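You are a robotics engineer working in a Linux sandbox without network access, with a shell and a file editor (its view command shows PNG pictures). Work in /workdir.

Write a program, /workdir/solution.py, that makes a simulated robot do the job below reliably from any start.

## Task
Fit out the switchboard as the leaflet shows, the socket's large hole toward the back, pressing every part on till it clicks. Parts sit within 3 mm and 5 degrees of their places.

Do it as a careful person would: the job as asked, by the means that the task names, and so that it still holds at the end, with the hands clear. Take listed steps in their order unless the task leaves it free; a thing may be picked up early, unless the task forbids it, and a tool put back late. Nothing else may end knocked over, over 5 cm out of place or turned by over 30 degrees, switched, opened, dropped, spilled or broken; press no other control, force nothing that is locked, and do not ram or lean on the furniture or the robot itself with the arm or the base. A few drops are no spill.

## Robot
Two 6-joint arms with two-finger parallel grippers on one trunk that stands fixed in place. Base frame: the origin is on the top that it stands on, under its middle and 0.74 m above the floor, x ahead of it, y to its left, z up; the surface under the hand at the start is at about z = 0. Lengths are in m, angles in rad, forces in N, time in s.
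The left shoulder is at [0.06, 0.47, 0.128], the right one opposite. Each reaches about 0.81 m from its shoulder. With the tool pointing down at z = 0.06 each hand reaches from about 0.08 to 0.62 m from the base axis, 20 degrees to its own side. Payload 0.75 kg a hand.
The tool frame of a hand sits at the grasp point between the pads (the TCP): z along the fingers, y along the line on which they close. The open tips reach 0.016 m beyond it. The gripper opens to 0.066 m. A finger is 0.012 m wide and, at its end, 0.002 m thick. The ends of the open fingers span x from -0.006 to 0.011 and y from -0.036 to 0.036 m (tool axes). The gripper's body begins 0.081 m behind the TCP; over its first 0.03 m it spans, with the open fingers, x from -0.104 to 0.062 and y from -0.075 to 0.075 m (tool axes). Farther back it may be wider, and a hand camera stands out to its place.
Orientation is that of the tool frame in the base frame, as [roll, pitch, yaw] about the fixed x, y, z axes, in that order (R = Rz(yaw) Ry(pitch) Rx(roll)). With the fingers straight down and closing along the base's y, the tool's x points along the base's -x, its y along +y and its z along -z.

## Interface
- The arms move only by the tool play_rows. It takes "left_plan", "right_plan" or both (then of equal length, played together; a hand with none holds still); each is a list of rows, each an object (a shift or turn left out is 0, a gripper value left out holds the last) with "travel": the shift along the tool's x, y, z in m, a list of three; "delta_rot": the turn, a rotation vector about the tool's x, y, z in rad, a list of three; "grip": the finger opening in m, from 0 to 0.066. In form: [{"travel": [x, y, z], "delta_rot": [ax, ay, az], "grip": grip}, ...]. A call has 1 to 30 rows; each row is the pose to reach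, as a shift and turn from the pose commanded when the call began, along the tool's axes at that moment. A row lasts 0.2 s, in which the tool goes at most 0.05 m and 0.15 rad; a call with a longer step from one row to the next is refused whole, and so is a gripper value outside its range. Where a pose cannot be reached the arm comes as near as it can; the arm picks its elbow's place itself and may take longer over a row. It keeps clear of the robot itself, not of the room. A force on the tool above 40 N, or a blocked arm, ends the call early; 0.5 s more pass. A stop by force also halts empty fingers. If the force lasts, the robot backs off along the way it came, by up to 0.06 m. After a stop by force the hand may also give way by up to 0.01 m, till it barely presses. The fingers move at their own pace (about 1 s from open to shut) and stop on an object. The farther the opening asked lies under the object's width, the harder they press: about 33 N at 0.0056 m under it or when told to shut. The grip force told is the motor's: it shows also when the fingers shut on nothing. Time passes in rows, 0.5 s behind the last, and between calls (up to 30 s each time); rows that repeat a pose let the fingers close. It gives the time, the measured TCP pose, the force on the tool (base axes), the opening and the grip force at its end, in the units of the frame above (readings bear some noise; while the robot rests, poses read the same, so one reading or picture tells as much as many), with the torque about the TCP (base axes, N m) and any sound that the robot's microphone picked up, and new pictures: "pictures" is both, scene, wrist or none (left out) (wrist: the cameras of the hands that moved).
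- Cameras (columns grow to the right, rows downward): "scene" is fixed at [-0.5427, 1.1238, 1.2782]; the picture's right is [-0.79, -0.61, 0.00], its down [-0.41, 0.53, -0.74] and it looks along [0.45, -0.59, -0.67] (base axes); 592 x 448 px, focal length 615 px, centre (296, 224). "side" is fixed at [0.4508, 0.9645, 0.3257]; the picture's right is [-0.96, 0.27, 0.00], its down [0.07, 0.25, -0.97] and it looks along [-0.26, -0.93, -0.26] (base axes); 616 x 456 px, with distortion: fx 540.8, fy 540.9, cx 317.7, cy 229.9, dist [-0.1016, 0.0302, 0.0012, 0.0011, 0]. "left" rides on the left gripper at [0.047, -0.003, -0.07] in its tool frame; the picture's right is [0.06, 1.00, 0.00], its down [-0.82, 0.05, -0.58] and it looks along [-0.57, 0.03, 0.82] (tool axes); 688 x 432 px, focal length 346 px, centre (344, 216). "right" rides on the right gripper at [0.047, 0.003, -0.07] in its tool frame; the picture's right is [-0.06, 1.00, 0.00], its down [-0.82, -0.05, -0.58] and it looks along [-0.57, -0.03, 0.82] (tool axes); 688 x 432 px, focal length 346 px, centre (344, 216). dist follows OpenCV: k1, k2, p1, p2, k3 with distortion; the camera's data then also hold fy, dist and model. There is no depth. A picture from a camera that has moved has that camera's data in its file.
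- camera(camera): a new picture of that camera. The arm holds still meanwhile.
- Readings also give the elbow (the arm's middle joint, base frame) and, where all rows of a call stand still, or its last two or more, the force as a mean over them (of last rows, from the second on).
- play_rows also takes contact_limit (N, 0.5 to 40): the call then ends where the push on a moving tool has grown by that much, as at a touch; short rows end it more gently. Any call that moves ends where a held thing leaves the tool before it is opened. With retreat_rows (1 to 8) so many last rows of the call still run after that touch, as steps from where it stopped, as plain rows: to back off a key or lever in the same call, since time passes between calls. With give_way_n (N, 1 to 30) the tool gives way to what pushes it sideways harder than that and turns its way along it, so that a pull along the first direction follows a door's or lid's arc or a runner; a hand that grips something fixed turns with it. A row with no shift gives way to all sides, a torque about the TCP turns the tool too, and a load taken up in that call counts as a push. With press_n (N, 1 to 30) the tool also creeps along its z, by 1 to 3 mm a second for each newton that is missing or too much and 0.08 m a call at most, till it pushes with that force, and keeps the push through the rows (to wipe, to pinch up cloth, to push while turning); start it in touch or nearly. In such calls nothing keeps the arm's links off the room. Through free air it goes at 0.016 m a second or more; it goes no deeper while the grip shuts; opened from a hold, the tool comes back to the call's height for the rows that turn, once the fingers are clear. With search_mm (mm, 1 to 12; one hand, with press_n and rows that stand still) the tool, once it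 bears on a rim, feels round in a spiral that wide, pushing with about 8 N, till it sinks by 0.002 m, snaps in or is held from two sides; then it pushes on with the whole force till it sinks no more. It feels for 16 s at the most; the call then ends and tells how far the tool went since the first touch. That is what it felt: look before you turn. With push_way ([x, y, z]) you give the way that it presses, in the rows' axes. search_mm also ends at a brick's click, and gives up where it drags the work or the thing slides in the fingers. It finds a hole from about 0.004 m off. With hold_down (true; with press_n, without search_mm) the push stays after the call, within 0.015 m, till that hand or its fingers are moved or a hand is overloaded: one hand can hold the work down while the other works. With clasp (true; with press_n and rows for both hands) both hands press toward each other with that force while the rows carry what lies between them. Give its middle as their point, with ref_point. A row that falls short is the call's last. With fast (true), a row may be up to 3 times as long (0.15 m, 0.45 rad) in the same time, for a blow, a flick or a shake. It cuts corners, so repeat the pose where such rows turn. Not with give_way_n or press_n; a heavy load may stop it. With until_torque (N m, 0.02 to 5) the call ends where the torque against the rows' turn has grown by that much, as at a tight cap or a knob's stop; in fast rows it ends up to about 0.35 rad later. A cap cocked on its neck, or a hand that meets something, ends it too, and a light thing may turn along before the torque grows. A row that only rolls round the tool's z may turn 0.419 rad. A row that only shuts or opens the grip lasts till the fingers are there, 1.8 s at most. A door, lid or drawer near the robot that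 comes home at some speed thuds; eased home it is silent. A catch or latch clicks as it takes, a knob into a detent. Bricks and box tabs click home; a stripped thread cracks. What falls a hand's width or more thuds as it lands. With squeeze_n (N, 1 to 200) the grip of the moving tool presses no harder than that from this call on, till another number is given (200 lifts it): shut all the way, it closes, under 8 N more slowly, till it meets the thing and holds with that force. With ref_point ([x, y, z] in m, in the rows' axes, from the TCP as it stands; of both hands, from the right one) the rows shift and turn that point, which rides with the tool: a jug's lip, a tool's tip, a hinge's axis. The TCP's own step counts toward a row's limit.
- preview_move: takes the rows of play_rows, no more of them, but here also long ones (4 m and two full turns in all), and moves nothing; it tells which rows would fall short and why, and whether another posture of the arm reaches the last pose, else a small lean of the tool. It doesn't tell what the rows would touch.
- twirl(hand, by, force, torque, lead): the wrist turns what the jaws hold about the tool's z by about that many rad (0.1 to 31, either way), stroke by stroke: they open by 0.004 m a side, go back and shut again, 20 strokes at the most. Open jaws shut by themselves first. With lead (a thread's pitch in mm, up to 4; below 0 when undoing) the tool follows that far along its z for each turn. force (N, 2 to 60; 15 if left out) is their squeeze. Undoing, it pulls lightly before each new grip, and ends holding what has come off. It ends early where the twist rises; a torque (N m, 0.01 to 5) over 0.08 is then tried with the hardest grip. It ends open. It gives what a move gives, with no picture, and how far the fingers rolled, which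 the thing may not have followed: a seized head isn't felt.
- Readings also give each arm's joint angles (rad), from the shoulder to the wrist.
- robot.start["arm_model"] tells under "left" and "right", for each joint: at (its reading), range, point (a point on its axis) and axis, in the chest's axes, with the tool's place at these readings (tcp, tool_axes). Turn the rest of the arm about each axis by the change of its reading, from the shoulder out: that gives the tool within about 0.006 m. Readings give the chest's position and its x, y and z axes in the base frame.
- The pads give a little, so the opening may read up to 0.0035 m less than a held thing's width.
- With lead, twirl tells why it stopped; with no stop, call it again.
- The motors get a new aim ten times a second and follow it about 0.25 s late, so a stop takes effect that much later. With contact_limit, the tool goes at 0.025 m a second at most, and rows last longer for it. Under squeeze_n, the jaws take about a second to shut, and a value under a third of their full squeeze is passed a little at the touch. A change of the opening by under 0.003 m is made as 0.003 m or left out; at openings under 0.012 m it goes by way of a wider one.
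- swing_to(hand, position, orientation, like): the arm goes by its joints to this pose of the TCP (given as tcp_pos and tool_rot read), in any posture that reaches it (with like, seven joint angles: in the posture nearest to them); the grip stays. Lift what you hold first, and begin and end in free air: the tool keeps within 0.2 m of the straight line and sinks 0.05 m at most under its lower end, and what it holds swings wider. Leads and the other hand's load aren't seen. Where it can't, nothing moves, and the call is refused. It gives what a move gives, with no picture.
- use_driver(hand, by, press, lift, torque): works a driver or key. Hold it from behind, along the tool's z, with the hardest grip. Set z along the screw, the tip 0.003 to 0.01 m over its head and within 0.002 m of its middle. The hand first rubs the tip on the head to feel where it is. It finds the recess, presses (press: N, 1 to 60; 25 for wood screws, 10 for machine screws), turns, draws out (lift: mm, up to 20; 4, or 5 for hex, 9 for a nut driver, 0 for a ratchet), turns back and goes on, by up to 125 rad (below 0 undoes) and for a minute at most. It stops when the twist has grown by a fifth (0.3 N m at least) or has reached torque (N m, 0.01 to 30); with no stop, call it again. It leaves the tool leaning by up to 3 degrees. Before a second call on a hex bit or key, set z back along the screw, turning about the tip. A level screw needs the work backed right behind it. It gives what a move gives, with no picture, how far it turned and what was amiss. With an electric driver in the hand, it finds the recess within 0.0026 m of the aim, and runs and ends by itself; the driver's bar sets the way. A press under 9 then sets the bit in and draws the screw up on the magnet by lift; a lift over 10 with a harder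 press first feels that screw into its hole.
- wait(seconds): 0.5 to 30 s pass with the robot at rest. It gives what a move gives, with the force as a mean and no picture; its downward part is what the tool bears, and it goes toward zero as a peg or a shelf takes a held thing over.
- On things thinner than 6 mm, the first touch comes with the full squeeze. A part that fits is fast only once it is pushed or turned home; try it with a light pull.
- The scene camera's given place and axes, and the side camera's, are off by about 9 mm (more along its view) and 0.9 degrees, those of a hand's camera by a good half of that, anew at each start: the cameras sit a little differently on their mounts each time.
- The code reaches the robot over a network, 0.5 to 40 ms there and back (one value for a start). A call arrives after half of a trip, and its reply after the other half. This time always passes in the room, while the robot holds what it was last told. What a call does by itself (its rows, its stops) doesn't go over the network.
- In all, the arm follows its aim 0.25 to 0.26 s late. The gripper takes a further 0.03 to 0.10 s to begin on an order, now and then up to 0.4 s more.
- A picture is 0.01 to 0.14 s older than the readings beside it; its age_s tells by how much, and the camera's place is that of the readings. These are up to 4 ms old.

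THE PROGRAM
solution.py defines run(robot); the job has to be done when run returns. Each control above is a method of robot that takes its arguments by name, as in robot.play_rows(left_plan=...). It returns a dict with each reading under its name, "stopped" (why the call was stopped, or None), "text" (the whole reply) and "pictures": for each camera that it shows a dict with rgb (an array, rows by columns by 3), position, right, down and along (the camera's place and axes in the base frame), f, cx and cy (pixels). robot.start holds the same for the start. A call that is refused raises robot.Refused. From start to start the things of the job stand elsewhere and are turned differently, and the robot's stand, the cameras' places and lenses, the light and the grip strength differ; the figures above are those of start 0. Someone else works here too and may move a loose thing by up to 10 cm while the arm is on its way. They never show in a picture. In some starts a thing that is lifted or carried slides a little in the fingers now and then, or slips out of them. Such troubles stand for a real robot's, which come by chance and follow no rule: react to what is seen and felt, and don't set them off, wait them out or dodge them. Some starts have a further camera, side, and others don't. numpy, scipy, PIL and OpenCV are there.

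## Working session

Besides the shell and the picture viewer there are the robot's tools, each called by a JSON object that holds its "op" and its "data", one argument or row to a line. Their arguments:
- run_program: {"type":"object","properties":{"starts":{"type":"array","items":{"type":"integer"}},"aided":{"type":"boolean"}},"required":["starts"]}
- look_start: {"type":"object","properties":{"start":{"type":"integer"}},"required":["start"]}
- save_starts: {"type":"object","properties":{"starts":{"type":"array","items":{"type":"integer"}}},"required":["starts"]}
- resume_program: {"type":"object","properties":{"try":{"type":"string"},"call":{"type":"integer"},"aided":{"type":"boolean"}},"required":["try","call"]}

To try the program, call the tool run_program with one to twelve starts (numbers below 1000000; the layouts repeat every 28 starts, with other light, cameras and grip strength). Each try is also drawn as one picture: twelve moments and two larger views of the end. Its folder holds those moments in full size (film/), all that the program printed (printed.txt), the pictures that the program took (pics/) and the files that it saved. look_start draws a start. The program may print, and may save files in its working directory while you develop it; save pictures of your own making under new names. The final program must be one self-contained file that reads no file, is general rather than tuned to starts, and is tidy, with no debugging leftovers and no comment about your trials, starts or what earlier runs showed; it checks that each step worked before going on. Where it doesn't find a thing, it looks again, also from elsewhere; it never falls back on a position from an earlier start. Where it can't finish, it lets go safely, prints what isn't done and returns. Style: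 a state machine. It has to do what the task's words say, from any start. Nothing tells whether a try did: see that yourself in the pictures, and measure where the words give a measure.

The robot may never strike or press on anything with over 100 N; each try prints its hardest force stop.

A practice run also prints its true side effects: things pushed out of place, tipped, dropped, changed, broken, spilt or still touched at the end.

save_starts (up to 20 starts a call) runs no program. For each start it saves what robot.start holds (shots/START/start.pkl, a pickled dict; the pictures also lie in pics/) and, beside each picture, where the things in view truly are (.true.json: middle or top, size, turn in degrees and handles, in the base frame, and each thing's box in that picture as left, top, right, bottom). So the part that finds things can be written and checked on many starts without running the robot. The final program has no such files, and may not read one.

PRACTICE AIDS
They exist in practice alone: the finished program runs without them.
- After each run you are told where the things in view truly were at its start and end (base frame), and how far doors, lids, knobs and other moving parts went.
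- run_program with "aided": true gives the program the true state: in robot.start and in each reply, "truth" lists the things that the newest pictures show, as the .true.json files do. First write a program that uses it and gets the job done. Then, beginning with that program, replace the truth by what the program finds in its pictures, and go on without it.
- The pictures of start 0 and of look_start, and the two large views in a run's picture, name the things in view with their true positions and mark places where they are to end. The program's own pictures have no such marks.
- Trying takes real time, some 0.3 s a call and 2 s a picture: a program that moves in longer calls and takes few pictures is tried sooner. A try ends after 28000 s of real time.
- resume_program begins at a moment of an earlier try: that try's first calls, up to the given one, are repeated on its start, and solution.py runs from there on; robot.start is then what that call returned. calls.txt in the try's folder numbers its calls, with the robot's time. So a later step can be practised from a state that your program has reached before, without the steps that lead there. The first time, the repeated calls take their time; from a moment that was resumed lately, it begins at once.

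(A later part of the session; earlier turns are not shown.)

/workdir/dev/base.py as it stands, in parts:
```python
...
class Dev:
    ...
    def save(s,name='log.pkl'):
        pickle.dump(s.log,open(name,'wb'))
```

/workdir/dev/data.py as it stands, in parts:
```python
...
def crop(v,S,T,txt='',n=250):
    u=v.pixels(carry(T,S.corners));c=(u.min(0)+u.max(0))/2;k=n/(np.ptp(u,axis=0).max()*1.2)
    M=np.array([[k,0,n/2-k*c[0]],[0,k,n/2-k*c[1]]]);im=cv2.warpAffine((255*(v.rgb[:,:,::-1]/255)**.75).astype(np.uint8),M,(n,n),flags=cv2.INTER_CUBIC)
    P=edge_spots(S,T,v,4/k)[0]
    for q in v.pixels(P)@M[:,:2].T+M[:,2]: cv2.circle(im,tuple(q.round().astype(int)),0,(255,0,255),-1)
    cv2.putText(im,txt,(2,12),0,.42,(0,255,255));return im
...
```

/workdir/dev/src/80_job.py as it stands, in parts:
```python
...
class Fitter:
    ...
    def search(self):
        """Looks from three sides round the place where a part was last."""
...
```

```bash
cd /workdir; cmp solution.py dev/final_050.py && echo same
python3 - <<'E'
import glob
from PIL import Image, ImageDraw
out=Image.new('RGB',(1500,900))
for i,s in enumerate(range(2075,2085)):
    f=sorted(glob.glob(f'/workdir/runs/052_start{s}/film/*'))[-1]
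    im=Image.open(f).convert('RGB'); w,h=im.size
    c=im.crop((int(w*.28),int(h*.25),int(w*.72),int(h*.81))).resize((375,300),Image.LANCZOS)
    ImageDraw.Draw(c).text((4,4),str(s),fill=(255,255,0))
    out.paste(c,((i%4)*375,(i//4)*300))
out.save('/tmp/a.png')
E
grep -n -B3 -A8 "was stopped" dev/src/*.py | head -60
ls runs/052_start2080/pics | grep png | tail -30; tail -110 runs/052_start2080/calls.txt | tr '\n' ';'
```

```text
same
dev/src/50_arm.py-133-            if reply['stopped'] or 'out of reach' in reply['text']:
dev/src/50_arm.py-134-                log('   STOP', reply['stopped'], reply['text'][:400])  # dev
dev/src/50_arm.py-135-                self.aim = self.q
dev/src/50_arm.py:136:                raise Trouble(f'the {self.name} arm was stopped')
dev/src/50_arm.py-137-        self.aim = aims[-1]
dev/src/50_arm.py-138-
dev/src/50_arm.py-139-    def follow(self, path, grip=None):
dev/src/50_arm.py-140-        """Leads the joints along a path, each command ahead of it by what the joint lags."""
dev/src/50_arm.py-141-        hold, slip = joint_lag(self.q)
dev/src/50_arm.py-142-        aims, reached, lead = [], self.q, np.clip(self.aim - self.q - hold, -2 * slip, 2 * slip)
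dev/src/50_arm.py-143-        for q in path:
dev/src/50_arm.py-144-            hold, slip = joint_lag(q)
587_right.png
589_right.png
604_right.png
609_left.png
613_left.png
619_left.png
623_left.png
625_left.png
637_left.png
641_right.png
644_right.png
651_right.png
658_right.png
660_right.png
663_right.png
665_right.png
667_right.png
670_right.png
673_right.png
676_right.png
682_right.png
686_right.png
688_right.png
704_right.png
710_left.png
713_left.png
719_left.png
722_left.png
724_left.png
744_left.png
586 1017.3 s play_rows;587 1017.3 s camera;588 1024.4 s play_rows;589 1025.2 s swing_to;590 1027.3 s play_rows;591 1027.4 s camera;592 1029.0 s swing_to;593 1032.0 s play_rows;594 1032.0 s camera;595 1033.4 s play_rows;596 1034.5 s play_rows;597 1035.9 s play_rows;598 1037.5 s play_rows;599 1039.3 s play_rows;600 1039.3 s camera;601 1047.1 s play_rows;602 1052.4 s play_rows;603 1054.6 s play_rows;604 1055.3 s swing_to;605 1056.1 s swing_to;606 1061.2 s play_rows;607 1061.3 s camera;608 1066.0 s play_rows;609 1066.0 s camera;610 1072.7 s play_rows;611 1074.0 s play_rows;612 1074.1 s camera;613 1080.1 s play_rows;614 1080.2 s camera;615 1089.3 s play_rows;616 1089.3 s camera;617 1099.5 s play_rows;618 1099.5 s camera;619 1105.6 s swing_to;620 1108.8 s play_rows;621 1108.8 s camera;622 1111.1 s swing_to;623 1115.1 s play_rows;624 1115.1 s camera;625 1116.5 s play_rows;626 1117.7 s play_rows;627 1119.0 s play_rows;628 1120.7 s play_rows;629 1122.6 s play_rows;630 1122.7 s camera;631 1130.4 s play_rows;632 1131.8 s play_rows;633 1132.6 s swing_to;634 1132.6 s camera;635 1135.5 s play_rows;636 1135.5 s camera;637 1138.1 s play_rows;638 1139.3 s play_rows;639 1141.0 s play_rows;640 1142.0 s play_rows;641 1143.0 s play_rows;642 1143.9 s play_rows;643 1144.9 s play_rows;644 1145.8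 s play_rows;645 1146.8 s play_rows;646 1147.7 s play_rows;647 1148.7 s play_rows;648 1149.8 s play_rows;649 1151.2 s play_rows;650 1152.3 s play_rows;651 1153.2 s play_rows;652 1153.3 s camera;653 1160.7 s play_rows;654 1162.2 s play_rows;655 1163.0 s swing_to;656 1165.9 s play_rows;657 1166.0 s camera;658 1168.3 s swing_to;659 1171.9 s play_rows;660 1171.9 s camera;661 1173.3 s play_rows;662 1174.4 s play_rows;663 1176.0 s play_rows;664 1177.3 s play_rows;665 1179.4 s play_rows;666 1179.4 s camera;667 1186.4 s play_rows;668 1187.1 s swing_to;669 1187.2 s camera;670 1190.1 s play_rows;671 1190.1 s camera;672 1192.9 s play_rows;673 1193.8 s play_rows;674 1195.0 s play_rows;675 1196.1 s play_rows;676 1197.2 s play_rows;677 1198.8 s play_rows;678 1199.8 s play_rows;679 1200.7 s play_rows;680 1201.7 s play_rows;681 1202.6 s play_rows;682 1203.5 s play_rows;683 1204.5 s play_rows;684 1205.4 s play_rows;685 1206.4 s play_rows;686 1207.3 s play_rows;687 1208.5 s play_rows;688 1209.8 s play_rows;689 1211.2 s play_rows;690 1212.1 s play_rows;691 1212.2 s camera;692 1214.6 s play_rows;693 1215.4 s swing_to;694 1221.9 s play_rows;695 1222.7 s play_rows;
```

View /tmp/a.png

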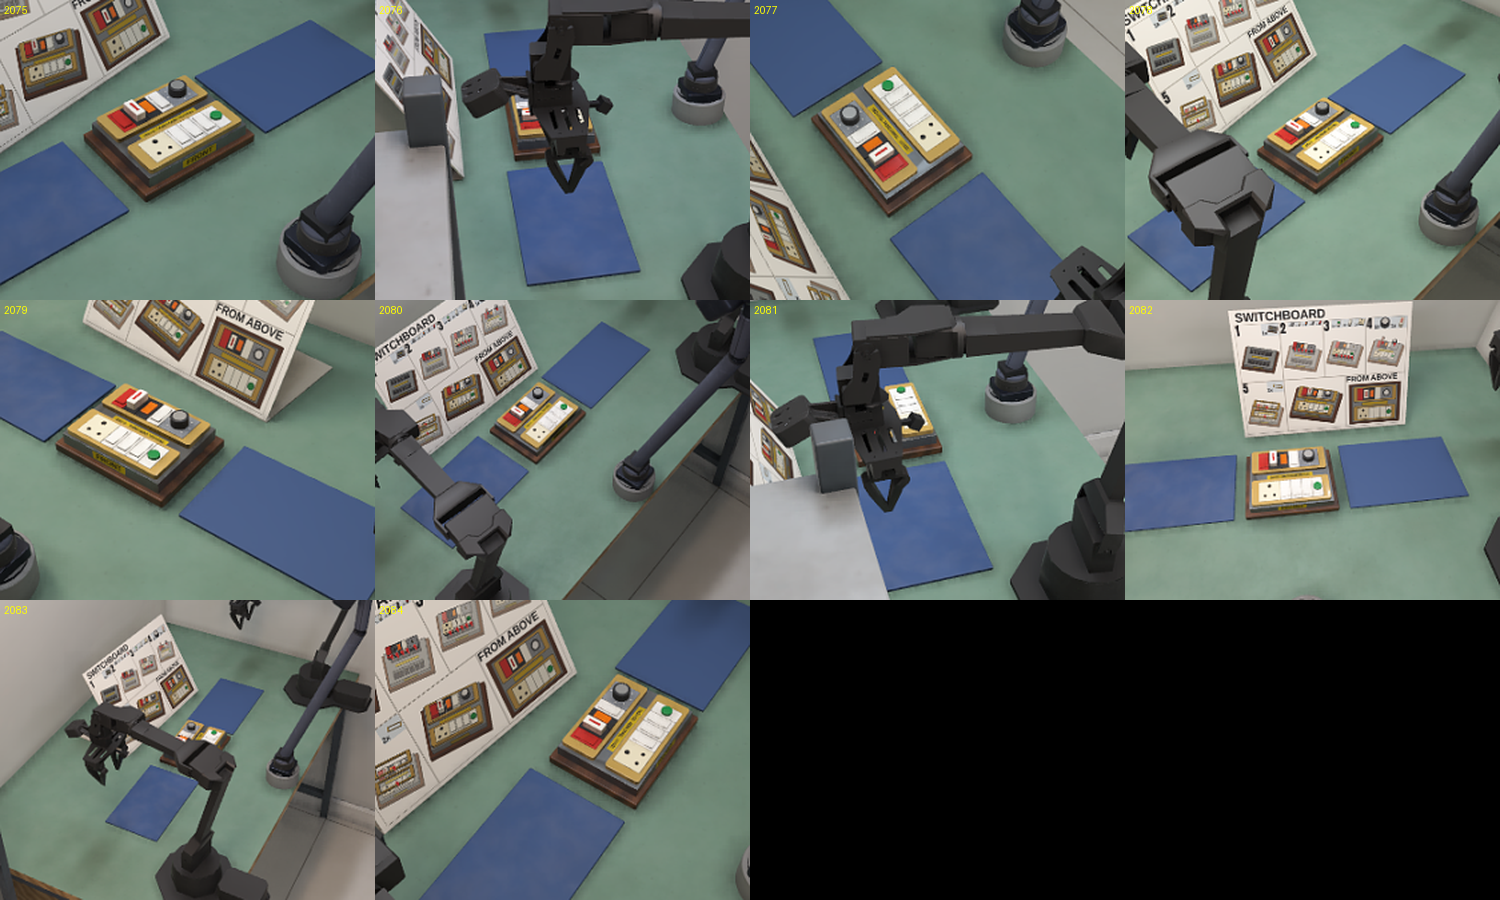

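```bash
cd /workdir; python3 - <<'E'
import glob,re
from PIL import Image, ImageDraw
calls=[l.split() for l in open('/workdir/runs/052_start2080/calls.txt')]
cams=[int(c[0]) for c in calls if c[-1]=='camera']
pics=sorted([p for p in glob.glob('/workdir/runs/052_start2080/pics/*.png')],key=lambda p:int(re.search(r'/(\d+)_',p).group(1)))
print(len(cams),len(pics), [p.split('/')[-1] for p in pics[:6]])
names=['641_right','644_right','651_right','658_right','660_right','663_right']
out=Image.new('RGB',(1500,630))
for i,n in enumerate(names):
    im=Image.open(f'/workdir/runs/052_start2080/pics/{n}.png').convert('RGB').resize((500,315))
    ImageDraw.Draw(im).text((4,4),n,fill=(255,255,0))
    out.paste(im,((i%3)*500,(i//3)*315))
out.save('/tmp/a.png')
E
```

```text
148 152 ['088_left.png', '573_right.png', '123_left.png', '280_right.png', '370_left.png', '704_right.png']
```

View /tmp/a.png

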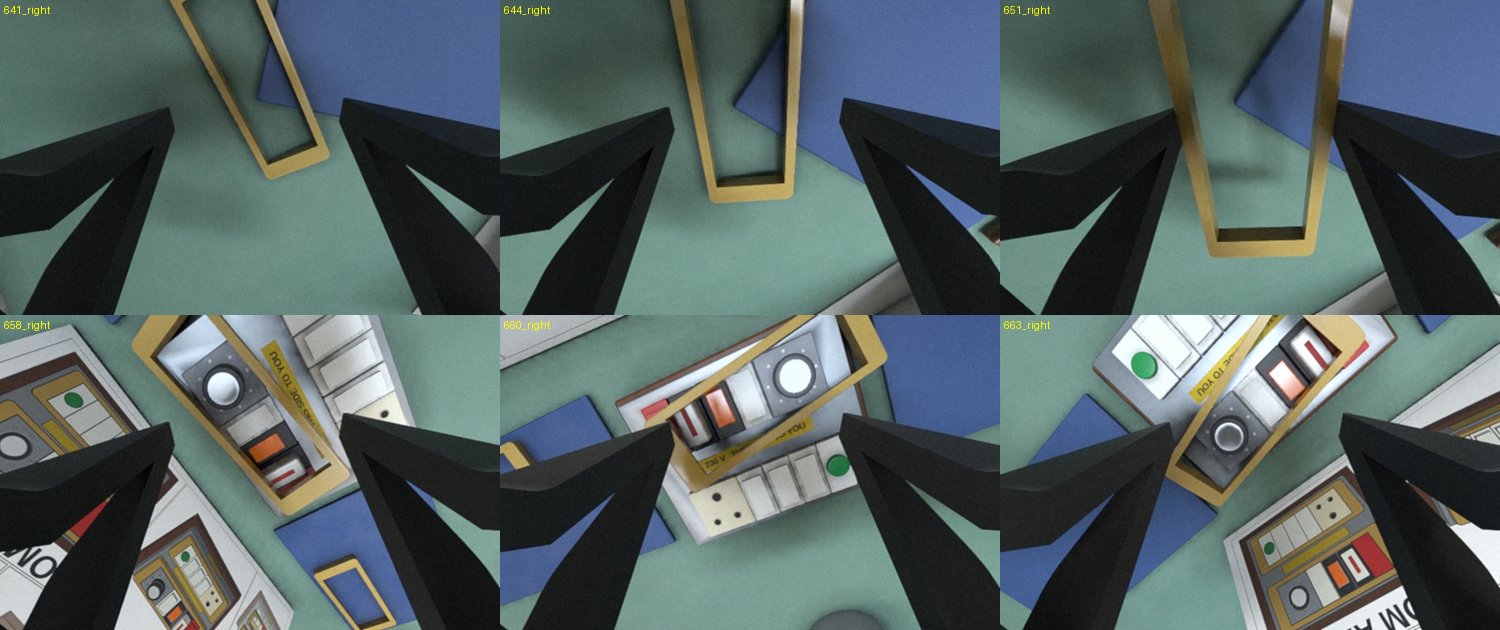

